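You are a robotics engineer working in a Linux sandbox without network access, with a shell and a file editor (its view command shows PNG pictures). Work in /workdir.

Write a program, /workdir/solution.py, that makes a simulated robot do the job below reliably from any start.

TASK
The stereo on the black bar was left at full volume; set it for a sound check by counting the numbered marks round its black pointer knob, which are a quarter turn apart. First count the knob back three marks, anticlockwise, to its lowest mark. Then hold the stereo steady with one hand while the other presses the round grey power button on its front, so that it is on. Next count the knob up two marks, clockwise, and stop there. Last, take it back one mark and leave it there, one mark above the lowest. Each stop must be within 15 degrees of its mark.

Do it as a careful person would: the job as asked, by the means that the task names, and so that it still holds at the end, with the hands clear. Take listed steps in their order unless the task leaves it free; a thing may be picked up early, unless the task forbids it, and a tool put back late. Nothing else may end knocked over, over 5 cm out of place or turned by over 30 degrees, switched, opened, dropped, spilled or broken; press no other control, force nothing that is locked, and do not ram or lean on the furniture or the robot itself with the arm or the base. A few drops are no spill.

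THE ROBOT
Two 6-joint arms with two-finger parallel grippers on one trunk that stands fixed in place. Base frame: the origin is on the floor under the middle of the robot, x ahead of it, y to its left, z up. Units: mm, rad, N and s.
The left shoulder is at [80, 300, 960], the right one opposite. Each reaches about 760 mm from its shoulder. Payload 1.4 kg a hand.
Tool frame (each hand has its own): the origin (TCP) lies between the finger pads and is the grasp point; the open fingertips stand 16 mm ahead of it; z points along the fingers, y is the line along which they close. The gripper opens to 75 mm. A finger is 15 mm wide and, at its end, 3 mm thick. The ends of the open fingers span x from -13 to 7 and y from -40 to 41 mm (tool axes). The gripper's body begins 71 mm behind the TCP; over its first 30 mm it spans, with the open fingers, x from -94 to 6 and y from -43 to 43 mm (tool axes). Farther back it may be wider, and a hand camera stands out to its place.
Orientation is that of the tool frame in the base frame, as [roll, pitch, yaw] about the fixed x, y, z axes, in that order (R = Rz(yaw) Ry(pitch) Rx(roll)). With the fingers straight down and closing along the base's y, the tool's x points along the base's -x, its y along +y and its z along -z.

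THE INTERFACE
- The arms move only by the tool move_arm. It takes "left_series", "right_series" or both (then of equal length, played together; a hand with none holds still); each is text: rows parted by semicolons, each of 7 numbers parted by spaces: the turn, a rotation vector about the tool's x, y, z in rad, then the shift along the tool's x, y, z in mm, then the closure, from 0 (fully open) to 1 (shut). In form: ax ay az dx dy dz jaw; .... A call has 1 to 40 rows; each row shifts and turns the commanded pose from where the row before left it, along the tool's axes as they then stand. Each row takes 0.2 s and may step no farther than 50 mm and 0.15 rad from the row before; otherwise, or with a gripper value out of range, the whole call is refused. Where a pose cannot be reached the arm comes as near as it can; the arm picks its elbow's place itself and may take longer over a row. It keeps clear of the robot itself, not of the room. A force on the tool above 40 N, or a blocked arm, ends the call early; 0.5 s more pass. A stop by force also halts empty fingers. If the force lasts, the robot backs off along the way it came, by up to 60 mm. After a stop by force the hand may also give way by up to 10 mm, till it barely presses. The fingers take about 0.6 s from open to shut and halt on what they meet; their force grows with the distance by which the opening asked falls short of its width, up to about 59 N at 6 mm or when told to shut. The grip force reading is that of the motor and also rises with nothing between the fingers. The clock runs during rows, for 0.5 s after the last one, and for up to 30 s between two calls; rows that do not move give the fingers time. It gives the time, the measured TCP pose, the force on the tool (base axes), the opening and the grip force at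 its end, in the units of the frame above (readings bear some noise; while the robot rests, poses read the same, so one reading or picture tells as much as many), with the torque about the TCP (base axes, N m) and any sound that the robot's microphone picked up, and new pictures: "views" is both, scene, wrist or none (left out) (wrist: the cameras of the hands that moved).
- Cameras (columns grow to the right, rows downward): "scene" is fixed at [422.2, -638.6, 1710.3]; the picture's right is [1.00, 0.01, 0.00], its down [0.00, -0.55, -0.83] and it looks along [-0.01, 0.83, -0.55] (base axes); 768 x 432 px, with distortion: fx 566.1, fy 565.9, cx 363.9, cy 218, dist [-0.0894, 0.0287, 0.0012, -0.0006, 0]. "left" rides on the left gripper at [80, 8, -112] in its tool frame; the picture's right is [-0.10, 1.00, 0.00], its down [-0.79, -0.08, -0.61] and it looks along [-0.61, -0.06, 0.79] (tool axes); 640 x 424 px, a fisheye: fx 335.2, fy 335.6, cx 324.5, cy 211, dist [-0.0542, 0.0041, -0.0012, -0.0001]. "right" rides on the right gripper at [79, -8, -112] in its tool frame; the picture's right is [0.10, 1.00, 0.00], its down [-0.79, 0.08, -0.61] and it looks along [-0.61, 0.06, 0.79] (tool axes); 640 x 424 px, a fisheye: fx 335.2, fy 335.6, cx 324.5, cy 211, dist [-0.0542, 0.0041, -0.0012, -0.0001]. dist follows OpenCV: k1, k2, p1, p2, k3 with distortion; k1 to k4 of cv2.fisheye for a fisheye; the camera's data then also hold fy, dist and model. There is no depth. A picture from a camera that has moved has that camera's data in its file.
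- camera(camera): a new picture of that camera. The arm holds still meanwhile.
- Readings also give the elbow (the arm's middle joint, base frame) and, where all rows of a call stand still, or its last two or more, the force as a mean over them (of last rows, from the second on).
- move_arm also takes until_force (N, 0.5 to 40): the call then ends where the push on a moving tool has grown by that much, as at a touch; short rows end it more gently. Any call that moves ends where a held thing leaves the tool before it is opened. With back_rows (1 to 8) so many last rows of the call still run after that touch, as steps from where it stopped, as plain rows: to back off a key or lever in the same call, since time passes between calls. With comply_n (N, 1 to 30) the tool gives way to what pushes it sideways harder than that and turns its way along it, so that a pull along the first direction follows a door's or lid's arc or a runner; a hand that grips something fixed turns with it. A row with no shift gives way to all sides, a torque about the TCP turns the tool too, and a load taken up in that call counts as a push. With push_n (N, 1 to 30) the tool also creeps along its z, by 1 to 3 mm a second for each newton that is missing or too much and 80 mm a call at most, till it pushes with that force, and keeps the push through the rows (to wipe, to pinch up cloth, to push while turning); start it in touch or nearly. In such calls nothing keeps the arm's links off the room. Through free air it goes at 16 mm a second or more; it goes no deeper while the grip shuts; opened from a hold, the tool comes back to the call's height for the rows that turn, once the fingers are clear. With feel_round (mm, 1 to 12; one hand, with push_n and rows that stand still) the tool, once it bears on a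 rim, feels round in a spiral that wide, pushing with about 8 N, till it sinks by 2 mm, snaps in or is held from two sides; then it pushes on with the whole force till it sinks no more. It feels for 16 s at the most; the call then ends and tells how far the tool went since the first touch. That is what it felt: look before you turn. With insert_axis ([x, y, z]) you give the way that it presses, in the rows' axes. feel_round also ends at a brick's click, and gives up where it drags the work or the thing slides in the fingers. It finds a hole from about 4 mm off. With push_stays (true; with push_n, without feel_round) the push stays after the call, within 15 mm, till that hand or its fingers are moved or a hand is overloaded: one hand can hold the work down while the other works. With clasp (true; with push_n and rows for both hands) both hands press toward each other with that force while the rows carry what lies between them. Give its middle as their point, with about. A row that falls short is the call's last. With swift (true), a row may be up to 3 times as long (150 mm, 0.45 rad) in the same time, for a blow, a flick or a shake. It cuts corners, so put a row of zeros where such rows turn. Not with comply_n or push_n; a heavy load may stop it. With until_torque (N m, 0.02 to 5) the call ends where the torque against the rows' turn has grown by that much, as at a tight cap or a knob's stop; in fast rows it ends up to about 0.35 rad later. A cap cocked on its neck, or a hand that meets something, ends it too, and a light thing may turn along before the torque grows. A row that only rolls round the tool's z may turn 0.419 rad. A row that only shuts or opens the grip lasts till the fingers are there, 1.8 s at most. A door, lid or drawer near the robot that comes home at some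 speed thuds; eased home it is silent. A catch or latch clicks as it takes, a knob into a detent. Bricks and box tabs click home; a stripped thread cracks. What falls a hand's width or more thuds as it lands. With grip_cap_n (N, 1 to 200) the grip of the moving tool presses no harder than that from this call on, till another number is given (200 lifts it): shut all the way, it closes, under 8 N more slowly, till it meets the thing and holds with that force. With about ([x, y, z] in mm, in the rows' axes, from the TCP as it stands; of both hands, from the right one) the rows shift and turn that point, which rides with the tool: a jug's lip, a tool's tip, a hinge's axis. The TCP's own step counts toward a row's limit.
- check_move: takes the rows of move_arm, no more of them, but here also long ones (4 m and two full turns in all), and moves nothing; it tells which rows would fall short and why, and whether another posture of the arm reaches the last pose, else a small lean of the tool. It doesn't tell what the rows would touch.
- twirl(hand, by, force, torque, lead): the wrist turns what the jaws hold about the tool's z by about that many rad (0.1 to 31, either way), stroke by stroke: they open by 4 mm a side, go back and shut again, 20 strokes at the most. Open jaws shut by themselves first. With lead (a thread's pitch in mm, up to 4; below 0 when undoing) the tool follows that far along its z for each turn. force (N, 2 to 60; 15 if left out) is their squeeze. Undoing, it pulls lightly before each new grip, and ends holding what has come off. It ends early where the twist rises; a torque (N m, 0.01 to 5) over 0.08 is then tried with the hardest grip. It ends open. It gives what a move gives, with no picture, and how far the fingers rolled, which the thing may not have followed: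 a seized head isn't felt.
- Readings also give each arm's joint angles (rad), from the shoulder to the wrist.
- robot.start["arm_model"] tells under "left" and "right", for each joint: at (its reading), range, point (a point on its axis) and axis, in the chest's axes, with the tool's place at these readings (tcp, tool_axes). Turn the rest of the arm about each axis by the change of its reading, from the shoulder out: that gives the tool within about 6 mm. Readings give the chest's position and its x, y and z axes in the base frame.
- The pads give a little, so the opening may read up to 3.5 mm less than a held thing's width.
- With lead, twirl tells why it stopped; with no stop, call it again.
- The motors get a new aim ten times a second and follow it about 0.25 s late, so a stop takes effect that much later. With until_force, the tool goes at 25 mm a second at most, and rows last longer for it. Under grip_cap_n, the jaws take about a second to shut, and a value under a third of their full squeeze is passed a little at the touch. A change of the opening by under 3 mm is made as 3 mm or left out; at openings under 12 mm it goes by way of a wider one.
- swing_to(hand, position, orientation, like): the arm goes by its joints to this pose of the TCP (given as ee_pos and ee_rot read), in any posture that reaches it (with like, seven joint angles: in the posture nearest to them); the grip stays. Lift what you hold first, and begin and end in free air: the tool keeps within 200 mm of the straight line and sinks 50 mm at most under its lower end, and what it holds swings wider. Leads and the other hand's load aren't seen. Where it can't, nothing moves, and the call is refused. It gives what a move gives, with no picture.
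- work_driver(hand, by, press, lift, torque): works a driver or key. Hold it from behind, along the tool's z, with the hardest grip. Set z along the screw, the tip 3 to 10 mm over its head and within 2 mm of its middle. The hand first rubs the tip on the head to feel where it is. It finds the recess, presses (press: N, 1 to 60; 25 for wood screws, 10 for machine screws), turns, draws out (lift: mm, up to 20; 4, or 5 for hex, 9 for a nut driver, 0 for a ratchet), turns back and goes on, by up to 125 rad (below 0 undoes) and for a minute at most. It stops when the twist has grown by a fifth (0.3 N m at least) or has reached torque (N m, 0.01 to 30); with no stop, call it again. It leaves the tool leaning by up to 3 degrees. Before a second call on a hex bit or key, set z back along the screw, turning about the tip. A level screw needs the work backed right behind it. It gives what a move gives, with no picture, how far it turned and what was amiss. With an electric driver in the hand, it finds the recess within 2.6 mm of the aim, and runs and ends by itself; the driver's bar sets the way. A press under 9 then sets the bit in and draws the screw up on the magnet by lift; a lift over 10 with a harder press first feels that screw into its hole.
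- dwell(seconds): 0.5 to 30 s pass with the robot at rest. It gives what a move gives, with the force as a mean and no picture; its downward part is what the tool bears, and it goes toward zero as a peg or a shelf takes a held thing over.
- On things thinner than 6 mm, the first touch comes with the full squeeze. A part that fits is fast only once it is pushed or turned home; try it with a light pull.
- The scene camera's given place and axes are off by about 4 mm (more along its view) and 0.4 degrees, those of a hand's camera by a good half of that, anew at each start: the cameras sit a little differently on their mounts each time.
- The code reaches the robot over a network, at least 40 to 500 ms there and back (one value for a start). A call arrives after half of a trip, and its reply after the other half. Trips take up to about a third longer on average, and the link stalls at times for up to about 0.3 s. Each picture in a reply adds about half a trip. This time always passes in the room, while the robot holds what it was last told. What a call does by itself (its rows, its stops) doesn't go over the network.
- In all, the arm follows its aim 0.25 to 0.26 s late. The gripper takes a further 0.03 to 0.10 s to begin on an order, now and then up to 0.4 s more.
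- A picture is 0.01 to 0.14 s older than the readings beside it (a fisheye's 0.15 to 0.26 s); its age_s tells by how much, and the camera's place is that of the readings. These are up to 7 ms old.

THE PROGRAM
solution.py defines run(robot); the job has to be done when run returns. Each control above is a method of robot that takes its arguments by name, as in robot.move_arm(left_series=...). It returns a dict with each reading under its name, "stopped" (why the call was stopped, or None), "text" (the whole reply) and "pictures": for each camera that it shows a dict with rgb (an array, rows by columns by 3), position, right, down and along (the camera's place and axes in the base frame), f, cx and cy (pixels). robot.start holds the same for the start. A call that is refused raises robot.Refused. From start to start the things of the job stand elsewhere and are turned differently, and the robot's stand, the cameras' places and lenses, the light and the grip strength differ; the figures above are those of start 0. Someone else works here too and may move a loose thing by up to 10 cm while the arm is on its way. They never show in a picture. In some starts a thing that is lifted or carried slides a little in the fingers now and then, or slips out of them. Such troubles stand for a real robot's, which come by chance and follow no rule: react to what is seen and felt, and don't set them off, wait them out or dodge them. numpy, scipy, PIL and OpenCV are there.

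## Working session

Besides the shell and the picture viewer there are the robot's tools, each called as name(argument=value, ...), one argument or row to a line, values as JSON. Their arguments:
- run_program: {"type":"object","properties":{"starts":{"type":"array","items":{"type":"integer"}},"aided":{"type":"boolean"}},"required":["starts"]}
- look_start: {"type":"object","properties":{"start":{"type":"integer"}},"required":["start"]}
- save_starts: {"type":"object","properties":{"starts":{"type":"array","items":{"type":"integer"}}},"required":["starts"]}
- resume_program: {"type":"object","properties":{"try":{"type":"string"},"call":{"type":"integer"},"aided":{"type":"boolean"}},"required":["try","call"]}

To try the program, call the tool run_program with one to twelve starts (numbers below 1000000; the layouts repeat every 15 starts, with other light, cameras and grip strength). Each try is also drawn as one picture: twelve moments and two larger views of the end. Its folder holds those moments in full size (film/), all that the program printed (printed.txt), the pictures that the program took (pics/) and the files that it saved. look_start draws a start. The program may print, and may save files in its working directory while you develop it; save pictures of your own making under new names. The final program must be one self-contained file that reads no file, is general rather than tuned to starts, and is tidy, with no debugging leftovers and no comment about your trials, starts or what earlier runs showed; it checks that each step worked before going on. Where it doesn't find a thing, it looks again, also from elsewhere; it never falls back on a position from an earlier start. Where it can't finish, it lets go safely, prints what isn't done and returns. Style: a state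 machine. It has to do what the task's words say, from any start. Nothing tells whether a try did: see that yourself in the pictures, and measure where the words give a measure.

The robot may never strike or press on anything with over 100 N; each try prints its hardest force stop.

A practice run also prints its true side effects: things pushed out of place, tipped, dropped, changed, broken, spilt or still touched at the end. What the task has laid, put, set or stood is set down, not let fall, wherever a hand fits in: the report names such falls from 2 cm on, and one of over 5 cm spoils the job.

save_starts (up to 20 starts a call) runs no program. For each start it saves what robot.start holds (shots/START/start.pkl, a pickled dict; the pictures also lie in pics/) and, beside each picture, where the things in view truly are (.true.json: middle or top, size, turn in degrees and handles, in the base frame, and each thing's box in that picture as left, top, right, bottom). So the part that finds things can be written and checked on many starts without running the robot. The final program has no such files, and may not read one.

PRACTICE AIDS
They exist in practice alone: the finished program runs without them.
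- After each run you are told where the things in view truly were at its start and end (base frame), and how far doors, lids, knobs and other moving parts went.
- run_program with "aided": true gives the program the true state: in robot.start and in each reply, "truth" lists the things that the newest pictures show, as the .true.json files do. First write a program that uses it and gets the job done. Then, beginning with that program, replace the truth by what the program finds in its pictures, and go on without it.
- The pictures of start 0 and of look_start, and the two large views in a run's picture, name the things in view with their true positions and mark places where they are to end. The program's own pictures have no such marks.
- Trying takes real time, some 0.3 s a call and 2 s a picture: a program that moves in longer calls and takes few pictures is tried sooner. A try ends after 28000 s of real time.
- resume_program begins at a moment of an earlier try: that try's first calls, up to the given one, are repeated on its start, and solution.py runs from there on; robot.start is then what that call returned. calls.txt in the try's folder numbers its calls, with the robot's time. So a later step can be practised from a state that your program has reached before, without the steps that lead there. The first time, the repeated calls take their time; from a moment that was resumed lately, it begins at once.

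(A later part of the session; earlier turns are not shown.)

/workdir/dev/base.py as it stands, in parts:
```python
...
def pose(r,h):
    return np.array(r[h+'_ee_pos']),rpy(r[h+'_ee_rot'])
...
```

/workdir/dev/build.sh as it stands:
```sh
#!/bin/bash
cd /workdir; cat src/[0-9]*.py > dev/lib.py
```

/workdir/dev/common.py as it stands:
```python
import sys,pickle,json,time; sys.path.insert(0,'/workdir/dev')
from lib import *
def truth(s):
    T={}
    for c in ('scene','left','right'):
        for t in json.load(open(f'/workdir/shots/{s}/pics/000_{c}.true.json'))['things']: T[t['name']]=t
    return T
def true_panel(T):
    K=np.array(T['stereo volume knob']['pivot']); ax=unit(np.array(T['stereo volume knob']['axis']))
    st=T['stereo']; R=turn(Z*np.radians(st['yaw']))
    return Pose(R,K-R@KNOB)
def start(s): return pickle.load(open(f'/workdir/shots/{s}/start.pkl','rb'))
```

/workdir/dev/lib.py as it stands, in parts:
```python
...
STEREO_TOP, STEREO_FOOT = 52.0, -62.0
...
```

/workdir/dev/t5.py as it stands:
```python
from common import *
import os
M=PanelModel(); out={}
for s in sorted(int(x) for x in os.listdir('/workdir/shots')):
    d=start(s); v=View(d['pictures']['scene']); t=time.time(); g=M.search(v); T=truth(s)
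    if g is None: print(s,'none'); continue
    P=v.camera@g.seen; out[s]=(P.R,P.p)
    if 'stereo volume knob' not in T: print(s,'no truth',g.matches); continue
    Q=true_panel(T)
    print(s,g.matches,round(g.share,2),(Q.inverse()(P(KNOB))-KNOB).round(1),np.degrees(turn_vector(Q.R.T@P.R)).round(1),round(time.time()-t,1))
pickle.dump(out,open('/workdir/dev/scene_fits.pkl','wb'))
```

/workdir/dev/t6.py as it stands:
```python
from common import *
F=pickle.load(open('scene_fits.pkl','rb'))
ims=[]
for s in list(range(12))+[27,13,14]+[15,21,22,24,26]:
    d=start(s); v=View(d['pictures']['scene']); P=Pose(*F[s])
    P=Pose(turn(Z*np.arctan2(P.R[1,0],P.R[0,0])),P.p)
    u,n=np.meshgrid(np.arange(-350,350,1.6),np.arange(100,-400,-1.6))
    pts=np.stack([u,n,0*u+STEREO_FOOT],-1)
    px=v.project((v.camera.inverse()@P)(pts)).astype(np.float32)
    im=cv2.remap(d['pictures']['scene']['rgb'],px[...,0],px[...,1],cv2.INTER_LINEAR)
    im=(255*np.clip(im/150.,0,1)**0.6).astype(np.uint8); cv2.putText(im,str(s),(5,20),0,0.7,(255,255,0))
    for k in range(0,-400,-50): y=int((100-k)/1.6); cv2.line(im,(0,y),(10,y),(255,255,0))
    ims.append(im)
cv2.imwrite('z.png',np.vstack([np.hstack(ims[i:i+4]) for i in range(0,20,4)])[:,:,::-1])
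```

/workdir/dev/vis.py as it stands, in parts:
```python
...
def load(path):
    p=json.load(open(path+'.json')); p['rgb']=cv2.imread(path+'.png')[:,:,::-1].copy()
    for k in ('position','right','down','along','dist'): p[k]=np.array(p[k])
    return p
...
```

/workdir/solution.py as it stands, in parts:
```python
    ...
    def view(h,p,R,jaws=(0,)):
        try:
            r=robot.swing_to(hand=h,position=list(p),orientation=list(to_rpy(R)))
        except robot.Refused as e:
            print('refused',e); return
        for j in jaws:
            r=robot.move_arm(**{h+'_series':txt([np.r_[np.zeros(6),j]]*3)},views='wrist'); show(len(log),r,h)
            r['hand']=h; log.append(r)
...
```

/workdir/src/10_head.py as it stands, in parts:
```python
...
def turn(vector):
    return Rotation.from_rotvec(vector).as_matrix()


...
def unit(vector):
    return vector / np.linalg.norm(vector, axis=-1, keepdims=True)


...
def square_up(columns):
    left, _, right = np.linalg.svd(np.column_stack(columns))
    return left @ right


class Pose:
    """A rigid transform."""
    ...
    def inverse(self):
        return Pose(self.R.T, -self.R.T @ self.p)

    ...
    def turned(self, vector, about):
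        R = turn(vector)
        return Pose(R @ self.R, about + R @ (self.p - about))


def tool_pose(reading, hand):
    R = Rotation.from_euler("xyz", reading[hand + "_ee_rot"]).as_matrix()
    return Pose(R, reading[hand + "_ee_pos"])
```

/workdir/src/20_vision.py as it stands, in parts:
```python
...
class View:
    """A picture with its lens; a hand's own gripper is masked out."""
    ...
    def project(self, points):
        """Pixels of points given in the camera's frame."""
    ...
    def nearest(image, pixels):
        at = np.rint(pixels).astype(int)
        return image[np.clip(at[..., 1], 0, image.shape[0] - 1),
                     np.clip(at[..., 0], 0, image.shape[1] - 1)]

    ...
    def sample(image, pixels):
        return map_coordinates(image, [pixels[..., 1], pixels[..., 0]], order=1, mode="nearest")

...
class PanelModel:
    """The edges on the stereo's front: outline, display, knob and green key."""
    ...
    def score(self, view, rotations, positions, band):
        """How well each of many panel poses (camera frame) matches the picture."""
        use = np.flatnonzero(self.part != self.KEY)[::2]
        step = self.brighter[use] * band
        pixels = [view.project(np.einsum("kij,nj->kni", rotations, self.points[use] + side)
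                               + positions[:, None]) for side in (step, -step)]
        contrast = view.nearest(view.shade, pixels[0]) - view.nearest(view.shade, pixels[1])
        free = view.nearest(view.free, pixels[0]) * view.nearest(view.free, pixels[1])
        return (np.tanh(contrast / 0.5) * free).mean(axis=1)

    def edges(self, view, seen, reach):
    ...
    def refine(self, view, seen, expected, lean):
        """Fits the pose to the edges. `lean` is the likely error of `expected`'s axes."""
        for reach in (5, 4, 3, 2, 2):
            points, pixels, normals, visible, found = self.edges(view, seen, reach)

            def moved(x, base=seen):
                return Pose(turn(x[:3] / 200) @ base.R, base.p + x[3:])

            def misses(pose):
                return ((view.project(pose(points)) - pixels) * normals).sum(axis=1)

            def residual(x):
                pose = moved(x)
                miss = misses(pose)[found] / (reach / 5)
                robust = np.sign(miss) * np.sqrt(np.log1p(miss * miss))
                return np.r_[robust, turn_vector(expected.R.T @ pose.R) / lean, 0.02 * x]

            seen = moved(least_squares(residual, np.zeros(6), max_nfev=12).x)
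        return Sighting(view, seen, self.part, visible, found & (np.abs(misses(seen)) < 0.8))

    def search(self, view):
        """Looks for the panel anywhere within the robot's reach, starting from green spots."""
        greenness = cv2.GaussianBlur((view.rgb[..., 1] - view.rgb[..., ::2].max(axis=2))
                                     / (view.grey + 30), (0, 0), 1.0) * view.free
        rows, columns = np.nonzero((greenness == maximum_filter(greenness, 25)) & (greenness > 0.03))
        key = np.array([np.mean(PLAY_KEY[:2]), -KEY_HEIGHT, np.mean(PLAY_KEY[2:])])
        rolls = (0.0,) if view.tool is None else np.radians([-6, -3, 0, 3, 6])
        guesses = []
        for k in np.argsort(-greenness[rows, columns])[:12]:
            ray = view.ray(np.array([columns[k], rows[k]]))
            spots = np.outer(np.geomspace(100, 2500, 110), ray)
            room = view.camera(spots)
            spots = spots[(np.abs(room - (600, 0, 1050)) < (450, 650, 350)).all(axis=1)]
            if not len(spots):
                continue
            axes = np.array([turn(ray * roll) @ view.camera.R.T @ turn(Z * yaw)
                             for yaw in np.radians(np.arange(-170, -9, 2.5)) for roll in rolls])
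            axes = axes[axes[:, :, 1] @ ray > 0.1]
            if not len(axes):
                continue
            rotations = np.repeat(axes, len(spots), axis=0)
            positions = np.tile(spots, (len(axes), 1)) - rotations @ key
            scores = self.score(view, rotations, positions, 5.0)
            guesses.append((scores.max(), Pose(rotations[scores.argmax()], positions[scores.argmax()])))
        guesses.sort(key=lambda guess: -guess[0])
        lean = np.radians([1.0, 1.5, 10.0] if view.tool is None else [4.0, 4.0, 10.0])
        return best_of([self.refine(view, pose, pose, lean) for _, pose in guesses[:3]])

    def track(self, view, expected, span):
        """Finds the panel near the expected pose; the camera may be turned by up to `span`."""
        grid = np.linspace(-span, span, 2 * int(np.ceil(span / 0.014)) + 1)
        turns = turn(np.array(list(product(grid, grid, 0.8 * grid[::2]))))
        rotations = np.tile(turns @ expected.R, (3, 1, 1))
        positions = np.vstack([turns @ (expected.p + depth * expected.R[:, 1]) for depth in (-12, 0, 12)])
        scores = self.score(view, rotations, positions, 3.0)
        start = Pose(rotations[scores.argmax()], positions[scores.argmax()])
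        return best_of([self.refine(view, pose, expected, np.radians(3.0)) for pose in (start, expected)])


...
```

View /workdir/dev/z.png

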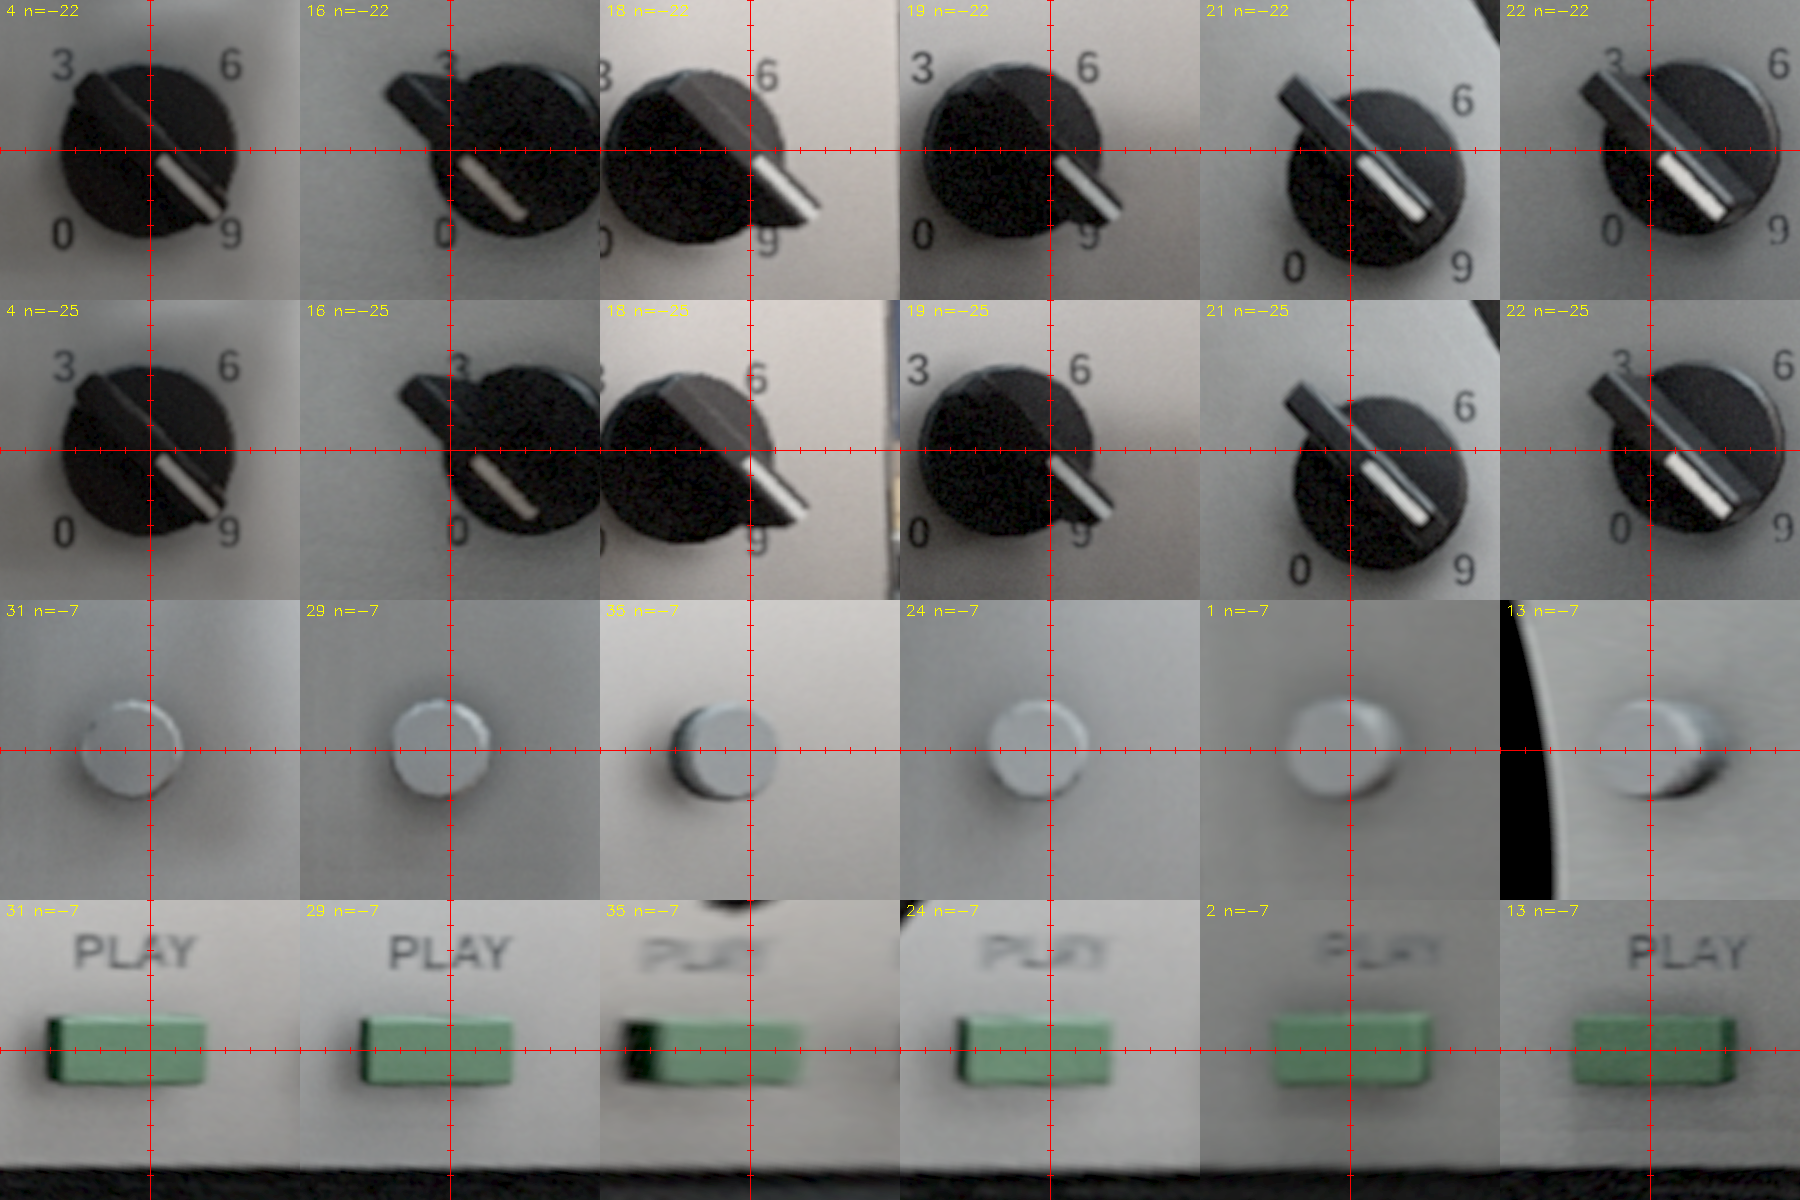

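```bash
cd /workdir/dev; cat > t7.py <<'EOF'
from common import *
M=PanelModel(); ims=[]
for s in (12,27,57):
    d=start(s); v=View(d['pictures']['scene']); Q=true_panel(truth(s)); seen=v.camera.inverse()@Q
    print(s,'true score',M.score(v,seen.R[None],seen.p[None],5.0), 'view',unit(seen.p)@seen.R)
    g=M.track(v,seen,0.014); print(g and (g.matches,g.share,M.score(v,g.seen.R[None],g.seen.p[None],5.0)))
    px=v.project(seen(np.array([-40,-6,-27.]))); x,y=px.astype(int)
    gr=cv2.GaussianBlur((v.rgb[..., 1] - v.rgb[..., ::2].max(axis=2))/ (v.grey + 30), (0, 0), 1.0)
    rows, columns = np.nonzero((gr == maximum_filter(gr, 25)) & (gr > 0.03)); o=np.argsort(-gr[rows,columns])[:14]
    print(px,[(int(columns[k]),int(rows[k]),round(float(gr[rows[k],columns[k]]),2)) for k in o])
    im=d['pictures']['scene']['rgb'][y-90:y+70,x-70:x+80]
    ims.append(cv2.resize((255*(im/255.)**0.6).astype(np.uint8),None,fx=4,fy=4,interpolation=cv2.INTER_CUBIC))
cv2.imwrite('z.png',np.hstack(ims)[:,:,::-1])
EOF
python3 t7.py
```

```text
12 true score [0.75612676] view [ 0.58761214  0.43943924 -0.67941528]
None
[352.99638062 227.02222073] [(352, 228, 0.21), (233, 135, 0.17), (207, 106, 0.17), (228, 111, 0.17), (393, 30, 0.04), (462, 15, 0.04), (375, 26, 0.03), (678, 111, 0.03), (598, 174, 0.03), (662, 106, 0.03), (644, 96, 0.03), (622, 78, 0.03), (357, 204, 0.03)]
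27 true score [0.4626902] view [ 0.459151    0.46837277 -0.75485582]
(186, 0.8532110091743119, array([0.8242631], dtype=float32))
[347.15519587 219.1333258 ] [(347, 217, 0.25), (247, 85, 0.23), (230, 74, 0.23), (260, 418, 0.03), (369, 182, 0.03), (292, 264, 0.03), (342, 388, 0.03), (285, 247, 0.03), (389, 79, 0.03), (247, 431, 0.03)]
57 true score [-0.05440661] view [-0.66562753  0.51989179 -0.5353994 ]
(171, 0.7844036697247706, array([0.53886986], dtype=float32))
[387.00231761 196.76230614] [(518, 161, 0.23), (386, 191, 0.22), (524, 139, 0.22), (379, 308, 0.04)]
```

View /workdir/dev/z.png

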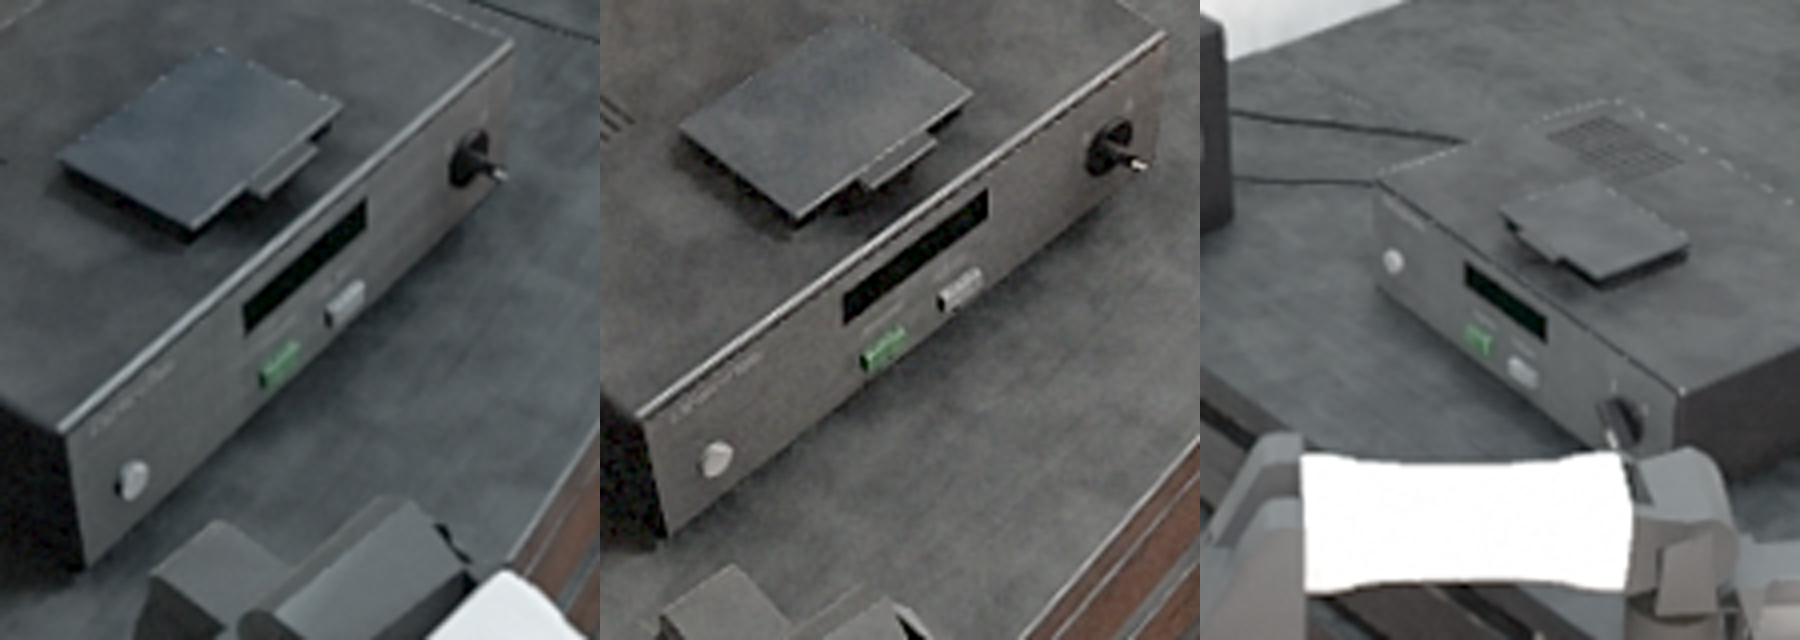

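```bash
cd /workdir; python3 - <<'EOF'
s=open('src/20_vision.py').read()
s=s.replace("""        for reach in (5, 4, 3, 2, 2):
            points,""","""        pixels_per_mm = view.lens["f"] / np.linalg.norm(seen.p)
        for reach in np.clip(pixels_per_mm * np.array([4, 3, 2.5, 1.5, 1]), 2, 5).round():
            points,""")
s=s.replace("""        return (np.tanh(contrast / 0.5) * free).mean(axis=1)
""","""        weight = np.where(self.part[use] == self.OUTLINE, 1.0, 2.0)
        return (np.tanh(contrast / 0.5) * free) @ weight / weight.sum()
""")
s=s.replace("""            guesses.append((scores.max(), Pose(rotations[scores.argmax()], positions[scores.argmax()])))
""","""            guesses.append(self.polish(view, Pose(rotations[scores.argmax()], positions[scores.argmax()])))
""")
s=s.replace("""    def track(self""","""    def polish(self, view, seen):
        \"\"\"Improves a rough pose by ever finer grids over place and heading; gives score and pose.\"\"\"
        grid = np.array(list(product((-2, -1, 0, 1, 2), repeat=4)))
        for size in (1.0, 0.5):
            rotations = seen.R @ turn(np.outer(grid[:, 3], Z) * 0.03 * size)
            positions = seen.p + size * (grid[:, :2] @ [3 * X, 3 * Y] + np.outer(grid[:, 2], 0.015 * seen.p))
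            scores = self.score(view, rotations, positions, 4.0)
            seen = Pose(rotations[scores.argmax()], positions[scores.argmax()])
        return scores.max(), seen

    def track(self""")
open('src/20_vision.py','w').write(s)
EOF
dev/build.sh; cd dev; python3 t5.py | awk '{printf "%s | ", $0; if (NR%2==0) print ""}'; python3 t6.py
```

```text
0 207 0.95 [ 0.8 -1.3 -3.8] [-0.  -0.3  0.3] 0.7 | 1 206 0.94 [ 1.2  3.1 -2.2] [ 0.5 -0.4  0.6] 0.4 | 
2 198 0.91 [-9.   1.4 -0.7] [ 1.4 -0.2  0. ] 0.3 | 3 202 0.93 [-9.   2.5 -5.9] [0.4 0.1 0.2] 0.4 | 
4 202 0.93 [ 6.3 -2.8 -8.1] [ 0.3 -0.2 -0.6] 0.7 | 5 200 0.92 [-11.7   4.8  -2.7] [ 0.3  0.3 -0.3] 0.4 | 
6 206 0.94 [ 4.  9. -6.] [0.2 0.1 0. ] 0.6 | 7 183 0.84 [-1.7 -5.  -7.1] [ 0.  -0.1 -0.5] 0.6 | 
8 212 0.97 [-0.7 -0.4 -7.9] [0.9 0.7 1.2] 0.8 | 9 200 0.92 [ 4.6  3.2 -4. ] [ 0.3 -0.6 -0.1] 0.4 | 
10 203 0.93 [-3.7 -2.7  4.6] [ 0.6  0.1 -0.3] 0.5 | 11 205 0.94 [-0.2  0.2  1.2] [0.2 0.  0.5] 0.5 | 
12 186 0.85 [-1.6 -1.4 -2.2] [ 0.7 -0.6 -0.8] 0.4 | 13 191 0.88 [ 4.3 -9.8  1.4] [ 0.4 -0.6 -0.8] 0.4 | 
14 205 0.94 [ 1.6 -2.  -0.2] [-0.  -0.4 -0.1] 0.5 | 15 212 0.97 [ 3.  -1.7  7.2] [ 0.  -0.2  0.4] 0.6 | 
16 205 0.94 [ 3.1 -2.8  4.1] [ 0.7 -0.4  0.2] 0.4 | 17 195 0.89 [-0.9  3.2 -5. ] [ 1.2 -0.5  0. ] 0.8 | 
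18 203 0.93 [ 0.8 -4.2  3.8] [-0.   0.  -0.4] 0.5 | 19 207 0.95 [13.8 12.5  2.7] [ 0.9 -0.5 -0.2] 0.7 | 
20 178 0.82 [ 9.8 -7.4  6.9] [ 0.2 -0.1 -0.8] 0.8 | 21 205 0.94 [-1.   6.7 -5.8] [ 0.3  0.8 -0.1] 0.6 | 
22 162 0.74 [-4.1 -0.1 -1. ] [ 0.6 -0.2 -0.1] 0.3 | 23 207 0.95 [1.5 4.  0.2] [0.3 0.1 0.4] 0.6 | 
24 198 0.91 [ 1.4 -4.2  6.4] [-0.   0.1  0.2] 0.4 | 25 205 0.94 [ 0.9  1.4 -1.9] [ 0.6 -0.1  0.3] 0.7 | 
26 197 0.9 [2.8 9.2 5.1] [ 0.6 -0.1  0.1] 0.5 | 27 186 0.85 [5.7 1.1 3. ] [ 0.9 -0.4 -0.5] 0.6 | 
28 204 0.94 [ 1.5 -0.5  4.6] [-0.2  0.1 -0.6] 0.9 | 29 211 0.97 [11.1  2.7  1.9] [-0.1 -0.5 -0.3] 0.9 | 
30 208 0.95 [-2.6  6.4 -2.8] [ 0.1 -0.2  0.1] 0.6 | 31 211 0.97 [1.7 1.4 5.3] [ 0.8 -0.3  0.2] 0.6 | 
32 200 0.92 [-0.9 -0.7  1.2] [ 1.5 -1.1 -0.1] 0.4 | 33 202 0.93 [ 1.8 -0.6  5.1] [ 0.4 -0.  -0. ] 0.3 | 
34 198 0.91 [-4.9  1.6 -8.3] [0.4 0.5 0.2] 0.2 | 35 191 0.88 [ -4.2  -0.2 -12.7] [ 0.1 -0.1  0. ] 0.4 | 
36 208 0.95 [-0.9 -6.4  1.9] [ 0.8  0.5 -0.3] 0.7 | 37 184 0.84 [-6.  -7.3 -2.3] [0.7 0.2 0.2] 0.3 | 
38 208 0.95 [-0.2 -3.8 -5.1] [0.  0.6 0.5] 0.7 | 39 201 0.92 [-5.9  0.3  6.5] [ 0.4 -0.2 -0.2] 0.4 | 
40 208 0.95 [-5.7 -2.3  9.2] [0.5 0.2 0.1] 0.7 | 41 206 0.94 [ 8.3 -3.1  4. ] [ 1.4 -0.1  0.3] 0.5 | 
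42 173 0.79 [0.2 4.5 1.1] [0.6 0.5 0. ] 0.5 | 43 203 0.93 [  9.  -15.2   5.2] [-0.1 -0.6 -0. ] 0.4 | 
44 207 0.95 [ 9.8 -5.5 -0.2] [-0.4  0.1 -0.4] 0.8 | 45 199 0.91 [ 6.3 -1.2  4.1] [-0.   0.   0.5] 0.4 | 
46 204 0.94 [ -0.1   1.  -15.4] [-0.1  0.3  0.8] 0.3 | 47 200 0.92 [ 1.1 -7.5 10.2] [ 1.  -0.5  0.1] 0.9 | 
48 199 0.91 [  5.  -18.3  10.3] [ 0.2 -0.5 -0.2] 0.6 | 49 202 0.93 [ 5.4 -2.7  2.7] [ 0.6 -0.4 -0.4] 0.7 | 
50 203 0.93 [-5.2 -4.2  4. ] [-0.   0.1 -0.7] 0.7 | 51 205 0.94 [3.  2.1 1.9] [ 0.1  0.3 -0.3] 0.6 | 
52 194 0.89 [ 3.2  8.3 -0.8] [ 0.7  0.2 -0.4] 0.8 | 53 202 0.93 [-2.3 19.1 -3.6] [0.7 0.3 0.3] 0.4 | 
54 200 0.92 [-2.1  0.1  1.5] [ 0.  -0.   0.5] 0.6 | 55 195 0.89 [-8.2 -1.9  1.4] [0.  0.5 0.1] 0.5 | 
56 190 0.87 [-11.4  -1.3   3.3] [ 0.6 -0.   0. ] 0.4 | 57 170 0.78 [-29.5  17.1   0. ] [0.8 1.1 0.9] 0.4 | 
58 203 0.93 [-5.9  6.   1.3] [ 0.9 -0.5 -0.1] 0.4 | 59 191 0.88 [ 7.7 -1.   1.6] [-0.  -0.  -0.2] 0.3 | 
```

View /workdir/dev/z.png

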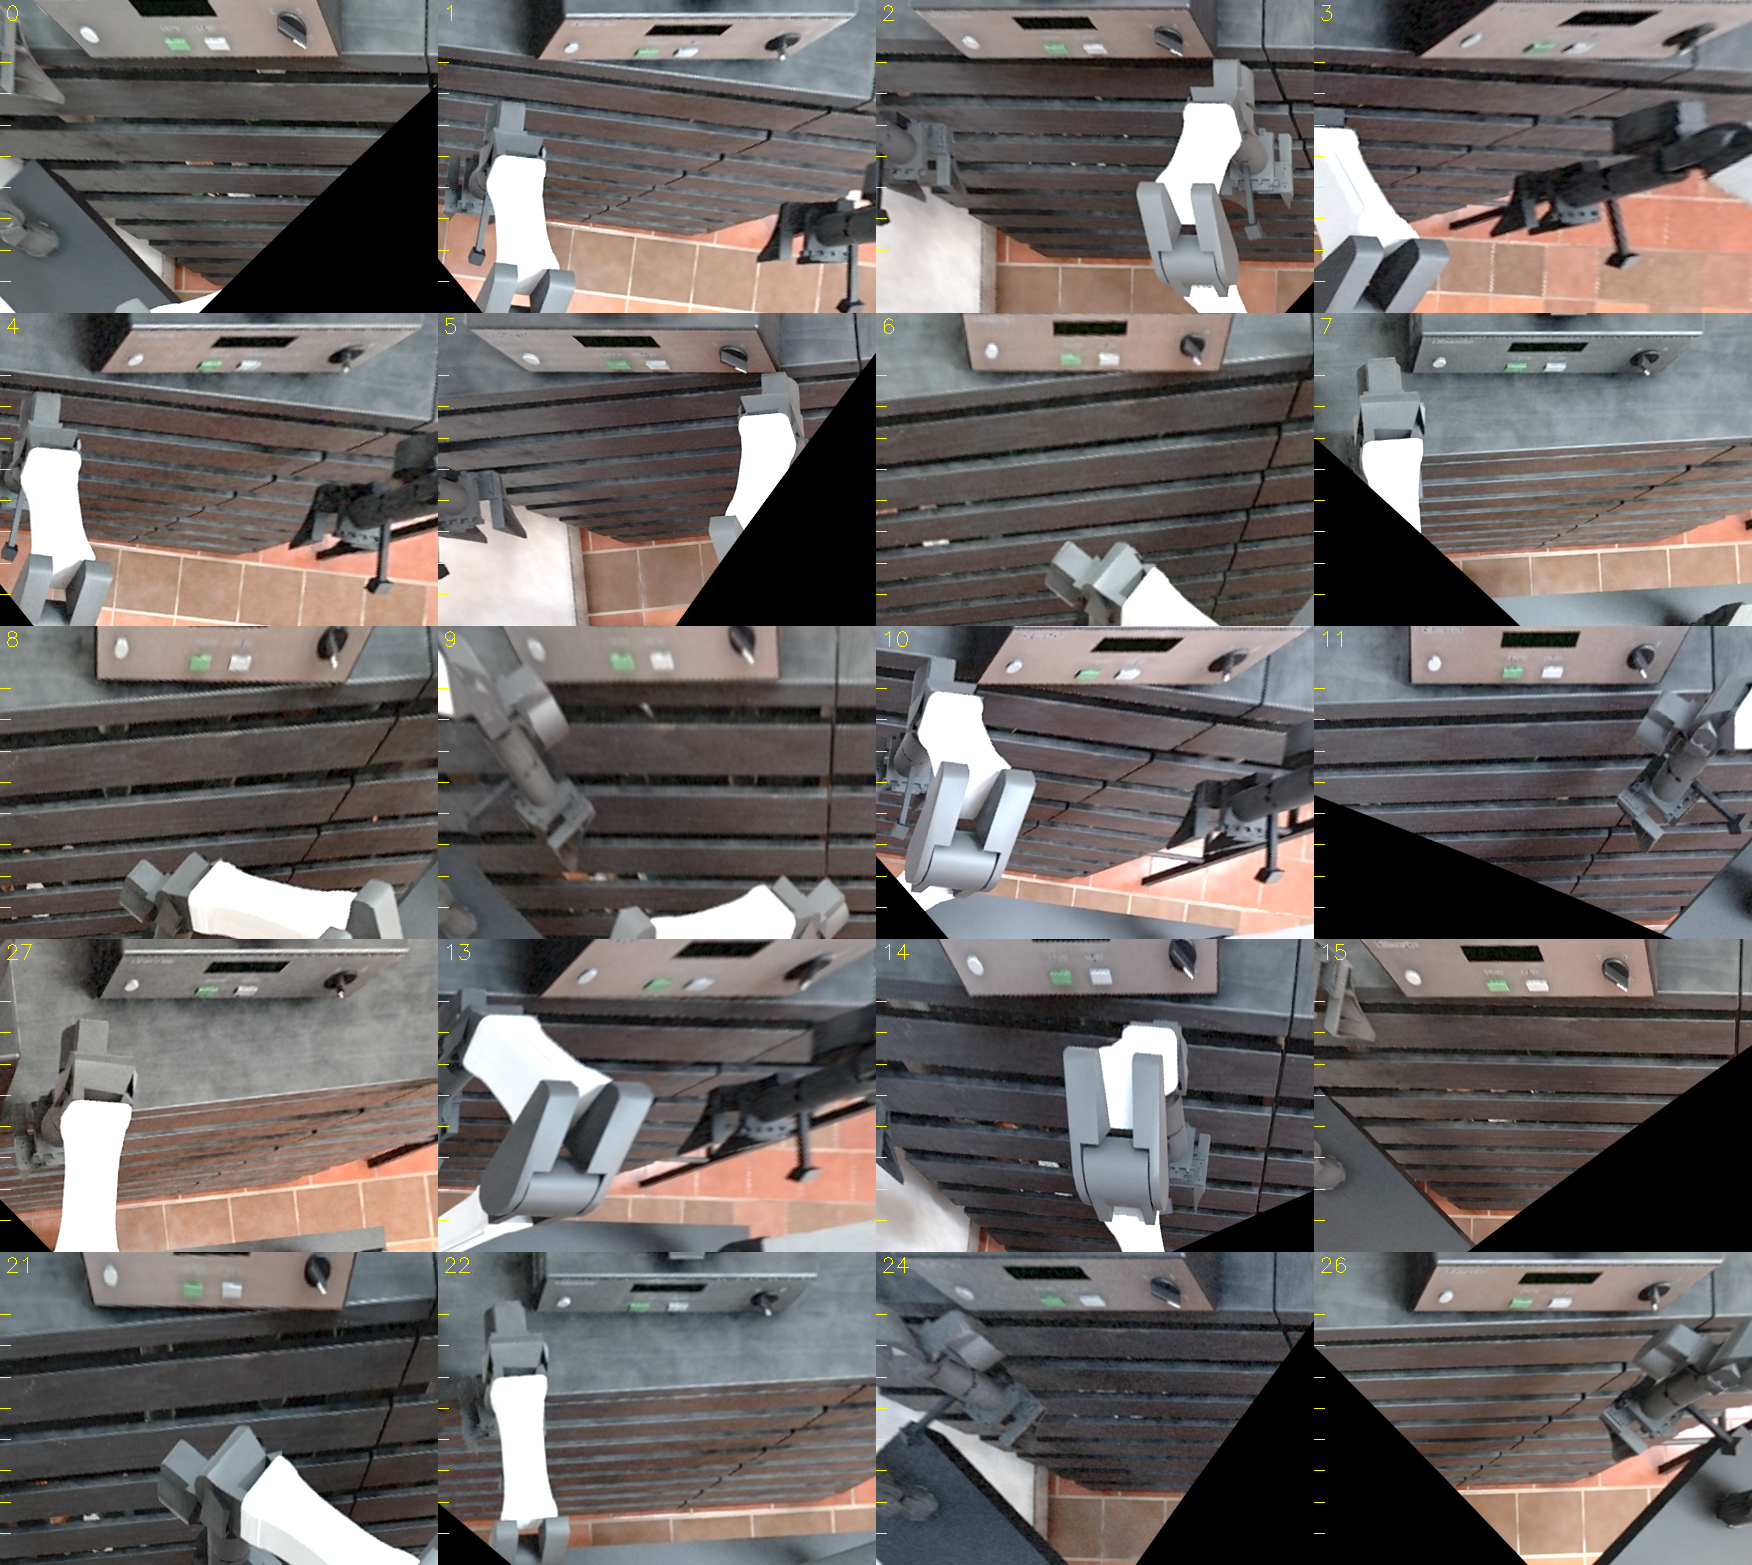

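```bash
cd /workdir; cat > src/30_arm.py <<'EOF'
# -------------------------------------------------------------- kinematics

# Balls (x, y, z, radius) that enclose a hand, in its tool frame.
FINGER_BALLS = np.array([[-2, 4, -8, 10], [-6, 9, -33, 17], [-8, 11, -58, 20]], float)
HAND_BALLS = np.array([[x, y, -86, 19] for x in (-10, -44, -78) for y in (-27, 27)]
                      + [[-44, 0, -120, 33], [-44, 0, -160, 36], [10, 0, -118, 10],
                         [35, 0, -118, 10], [58, 0, -118, 10]], float)
CAMERA_RADIUS = 19.0


class Arm:
    """Forward and inverse kinematics: yaw, three pitch joints, wrist swing and roll."""

    def __init__(self, start, hand):
        model = start["arm_model"][hand]
        self.joints = [k for k, axis in enumerate(model["axis"]) if np.any(axis)]
        self.limits = np.array(model["range"])[self.joints]
        chest = Pose(square_up(start["chest axes"]), start["chest position"])
        upright = np.array([0, 0, 0, 0, np.pi / 2, 0])
        moved, points, axes = chest, [], []
        for k, angle in zip(self.joints, upright):
            axis, point = unit(np.array(model["axis"][k])), np.array(model["point"][k])
            points.append(moved(point))
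            axes.append(moved.R @ axis)
            moved = moved @ Pose().turned(axis * (angle - model["at"][k]), point)
        base, shoulder, elbow, wrist, swing, roll = points
        self.side = np.sign(axes[0][2])
        self.base = np.array([base[0], base[1], shoulder[2]])
        self.offset = shoulder[0] - base[0]
        self.upper = elbow[2] - shoulder[2]
        self.fore = np.linalg.norm(wrist - elbow)
        self.kink = np.arctan2(elbow[0] - wrist[0], wrist[2] - elbow[2])
        self.link = swing[2] - wrist[2]
        self.tcp = (moved(model["tcp"]) - (roll[0], roll[1], swing[2])) * (1, 0, 1)
        eye = tool_pose(start, hand).inverse()(start["pictures"][hand]["position"])
        self.camera_ball = np.r_[eye + (5, 0, -7), CAMERA_RADIUS]

    def chain(self, q):
        """The tool's pose and the places of shoulder, elbow, wrist and wrist motor."""
        def pitched(angle):
            return np.array([np.sin(angle), 0, np.cos(angle)])

        plane = Pose(turn(Z * self.side * q[0]), self.base)
        pitch = q[1] + q[2] + q[3]
        shoulder = X * self.offset
        elbow = shoulder + self.upper * pitched(q[1])
        wrist = elbow + self.fore * pitched(q[1] + q[2] - self.kink)
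        centre = wrist + self.link * pitched(pitch)
        R = Rotation.from_euler("YXZ", [pitch, self.side * (q[4] - np.pi / 2), self.side * q[5]]).as_matrix()
        motor = centre + 62 * pitched(pitch - np.pi / 2)
        return plane @ Pose(R, centre + R @ self.tcp), plane([shoulder, elbow, wrist, motor])

    def tool(self, q):
        return self.chain(q)[0]

    def solve(self, tool):
        """Joint angles for a tool pose, elbow up, and how far (rad) they are from any limit."""
        centre = tool(-self.tcp) - self.base
        yaw = np.arctan2(centre[1], centre[0])
        M = turn(-Z * yaw) @ tool.R
        pitch = np.arctan2(M[0, 2], M[2, 2]) % (2 * np.pi)
        swing, roll = np.arcsin(np.clip(-M[1, 2], -1, 1)), np.arctan2(M[1, 0], M[1, 1])
        out = np.hypot(centre[0], centre[1]) - self.offset - self.link * np.sin(pitch)
        up = centre[2] - self.link * np.cos(pitch)
        cosine = (out * out + up * up - self.upper ** 2 - self.fore ** 2) / (2 * self.upper * self.fore)
        bend = np.arccos(np.clip(cosine, -1, 1))
        lift = np.arctan2(out, up) - np.arctan2(self.fore * np.sin(bend), self.upper + self.fore * np.cos(bend))
        q = np.array([self.side * yaw, lift, bend + self.kink, pitch - lift - bend - self.kink,
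                      np.pi / 2 + self.side * swing, self.side * roll])
        stretch = (1 - cosine) * 1.3
        return q, min(stretch, np.pi / 2 - abs(swing) - 0.25,
                      (q - self.limits[:, 0]).min(), (self.limits[:, 1] - q).min())

    def balls(self, q, opening):
        """Centres and radii of balls round the arm; the fingertips' ends are left out."""
        tool, (shoulder, elbow, wrist, motor) = self.chain(q)
        finger = FINGER_BALLS + (0, opening / 2, 0, 0)
        hand = np.vstack([finger, finger * (1, -1, 1, 1), HAND_BALLS, self.camera_ball])
        links = np.vstack([np.linspace(shoulder, elbow, 5), np.linspace(elbow, wrist, 6)[1:], motor])
        return np.vstack([tool(hand[:, :3]), links]), np.r_[hand[:, 3], np.full(len(links), 42.0)]


EOF
dev/build.sh; cd dev; cat > t8.py <<'EOF'
from common import *
ims=[]
for s,h,c in ((5,'left',(230,200)),(8,'left',(365,350)),(7,'right',(620,150)),(15,'left',(270,180)),(11,'right',(490,300)),(12,'left',(390,340))):
    d=start(s); a=Arm(d,h); q=np.array(d[h+'_joint angles'])[a.joints]; T=tool_pose(d,h)
    print((a.tool(q).p-T.p).round(1),(a.solve(T)[0]-q).round(3),a.solve(T)[1],a.tcp,a.link,a.kink,a.camera_ball)
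    v=View(d['pictures']['scene']); im=(255*(d['pictures']['scene']['rgb']/255.)**0.5).astype(np.uint8)
    im=cv2.resize(im,None,fx=3,fy=3,interpolation=cv2.INTER_CUBIC)
    P,r=a.balls(q,75); Pc=v.camera.inverse()(P); px=v.project(Pc)
    for p,rr,z in zip(px,r,Pc): cv2.circle(im,(int(p[0]*3+1),int(p[1]*3+1)),int(3*rr*v.lens['f']/z[2]),(255,255,0),1)
    im=np.pad(im,((300,300),(300,300),(0,0)))
    ims.append(im[c[1]*3:c[1]*3+600,c[0]*3:c[0]*3+600])
cv2.imwrite('z.png',np.vstack([np.hstack(ims[:3]),np.hstack(ims[3:])])[:,:,::-1])
EOF
python3 t8.py
```

```text
[-0.4 -0.  -0.4] [ 0.    -0.001 -0.    -0.001  0.    -0.002] 0.4928339273872313 [ 44.04195387   0.         166.22609145] 74.03183505998595 0.24020228655322676 [  83.04423653    7.31595145 -119.3875171    19.        ]
[0.2 0.6 0.5] [ 0.002  0.     0.002 -0.001  0.     0.001] 0.49314938242769935 [ 43.94253442   0.         166.28339622] 74.00386525786075 0.24033880495339133 [  84.6277129     6.59761764 -119.27087236   19.        ]
[0.3 0.  0.2] [-0.    -0.001  0.002 -0.001  0.001 -0.001] 0.009461517450392476 [ 43.99572948   0.         166.29152619] 74.02613326976211 0.2403666186593926 [  84.77649207   -8.20972368 -118.99875781   19.        ]
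[ 0.1 -0.1 -0.3] [-0.001  0.    -0.002  0.002 -0.     0.001] 0.46405774645776177 [ 44.04081692   0.         166.29095365] 73.95821695801897 0.23999765111076848 [  82.98388265    7.15948088 -118.66519548   19.        ]
[-0.1  0.   0. ] [-0.     0.    -0.    -0.    -0.    -0.002] 0.6059343246814389 [ 43.95826388   0.         166.28170491] 74.03547772362685 0.2400457543645255 [  84.42772881   -6.95088184 -119.14780933   19.        ]
[-0.4  0.2 -0.3] [ 0.     0.002 -0.003  0.002 -0.     0.002] 0.007244791439054099 [ 43.95936963  -0.         166.23781176] 74.01393163970579 0.23999784024845808 [  85.01976017    9.29496914 -118.90389417   19.        ]
```

View /workdir/dev/z.png

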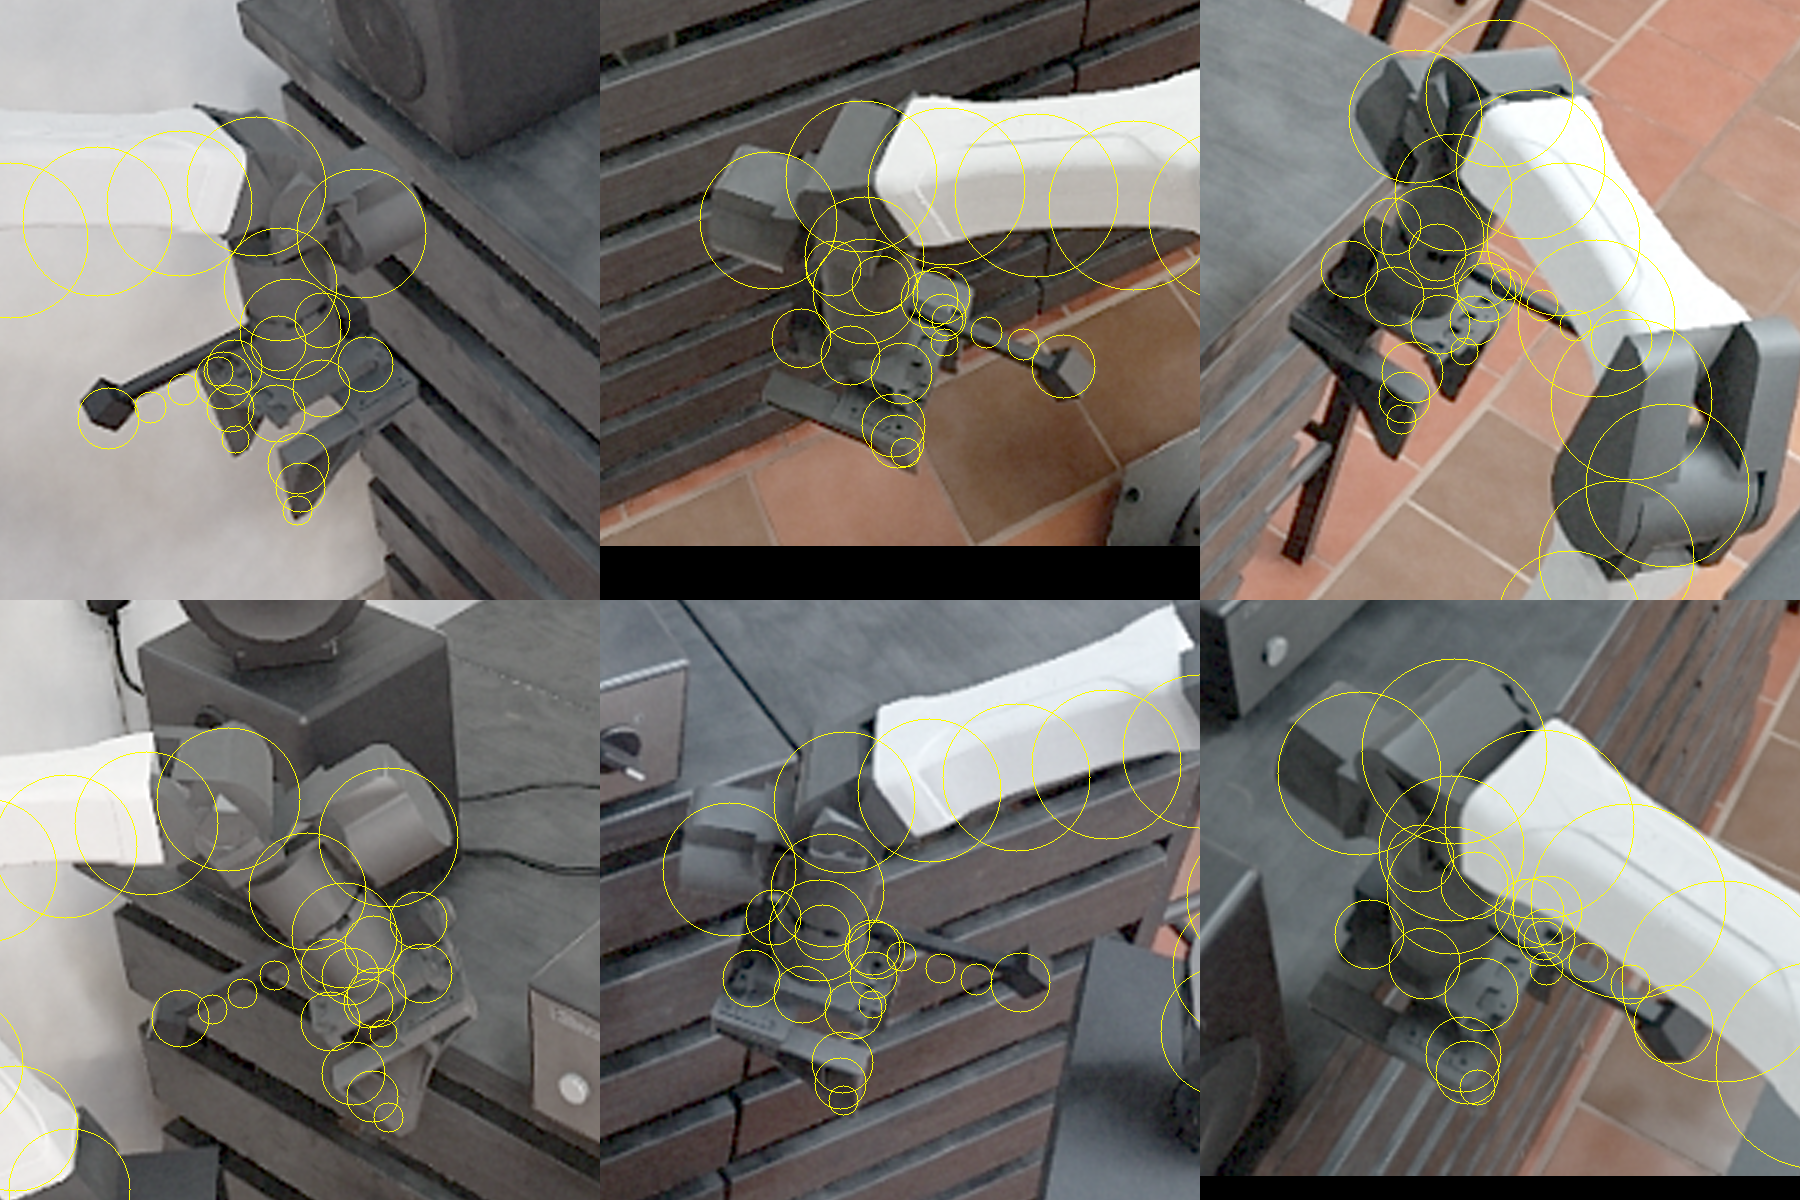

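```bash
cd /workdir; cat > src/25_bar.py <<'EOF'
def find_bar_edge(view, panel):
    """The bar's front edge as (inward normal, offset) in the panel's frame, or None.

    Going outward over the bar's top, the edge is the first long straight line
    at which the picture darkens. Missing it gives a slat below, which errs on the safe side.
    """
    seen = view.camera.inverse() @ panel
    eye = seen.inverse().p
    along, depths = np.arange(-340.0, 341, 8), np.arange(40.0, -340, -2)
    grid = along[:, None] * X + depths[:, None, None] * Y + STEREO_FOOT * Z
    best_energy, edge = 0.0, None
    for angle in np.radians(np.arange(-25, 25.1, 0.5)):
        R = turn(Z * angle)
        points = grid @ R.T
        pixels = view.project(seen(points))
        usable = view.nearest(view.free, pixels) > 0
        for height in (0, 30, 60, 90, 115):
            above = points + (eye - points) * height / (eye[2] - STEREO_FOOT)
            usable &= (np.abs(above[..., 0]) > 212) | (above[..., 1] < -10)
        shade = view.sample(view.shade, pixels)
        usable = usable[:-4] & usable[4:]
        drops = np.ma.median(np.ma.array(shade[:-4] - shade[4:], mask=~usable), axis=1).filled(0)
        drops *= usable.sum(axis=1) >= 16
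        energy, lines = (drops ** 2).sum(), np.flatnonzero(drops > 0.17)
        if energy > best_energy and len(lines):
            best_energy, edge = energy, (R @ Y, depths[lines[0] + 4])
    return edge


EOF
dev/build.sh; cd dev; cat > t9.py <<'EOF'
from common import *
F=pickle.load(open('scene_fits.pkl','rb')); E={}
for L in range(15):
    o=''
    for s in range(L,60,15):
        d=start(s); v=View(d['pictures']['scene']); P=Pose(*F[s])
        P=Pose(turn(Z*np.arctan2(P.R[1,0],P.R[0,0])),P.p)
        t=time.time(); e=find_bar_edge(v,P); E[s]=e
        o+=f' | {s}: '+('None' if e is None else f'{np.degrees(np.arctan2(-e[0][0],e[0][1])):.1f} {e[1]:.0f}')
    print(L,o,round(time.time()-t,1))
pickle.dump(E,open('edges.pkl','wb'))
EOF
python3 t9.py
```

```text
0  | 0: -1.0 16 | 15: -1.0 16 | 30: -1.0 16 | 45: -1.0 16 0.2
1  | 1: -7.0 -18 | 16: -7.0 -20 | 31: -7.0 -20 | 46: -7.5 -20 0.2
2  | 2: -1.0 28 | 17: -1.0 28 | 32: -0.5 30 | 47: -1.0 28 0.2
3  | 3: -3.0 4 | 18: -3.0 4 | 33: -3.0 4 | 48: -2.5 4 0.2
4  | 4: -7.0 -34 | 19: -6.0 -36 | 34: -7.0 -34 | 49: -6.5 -34 0.3
5  | 5: 5.5 -6 | 20: 24.5 -126 | 35: 6.0 -8 | 50: 5.5 -6 0.2
6  | 6: 6.5 -2 | 21: 5.5 -4 | 36: 6.0 -4 | 51: 6.0 -4 0.2
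7  | 7: 3.5 -120 | 22: 3.0 -120 | 37: 3.0 -120 | 52: 3.0 -120 0.2
8  | 8: 5.0 -10 | 23: 5.5 -8 | 38: 5.0 -10 | 53: 5.5 -8 0.2
9  | 9: -0.5 10 | 24: -1.0 10 | 39: -1.0 12 | 54: -1.0 10 0.2
10  | 10: -8.0 12 | 25: -8.0 12 | 40: -8.0 12 | 55: -8.5 14 0.2
11  | 11: 2.0 -16 | 26: 2.0 -14 | 41: 2.0 -18 | 56: 2.0 -14 0.2
12  | 12: 6.5 -164 | 27: 6.0 -162 | 42: 6.0 -180 | 57: 5.5 -198 0.2
13  | 13: -1.5 0 | 28: -1.5 -28 | 43: -1.5 4 | 58: -2.0 4 0.2
14  | 14: -5.5 6 | 29: -5.5 6 | 44: -6.0 6 | 59: -6.0 8 0.2
```

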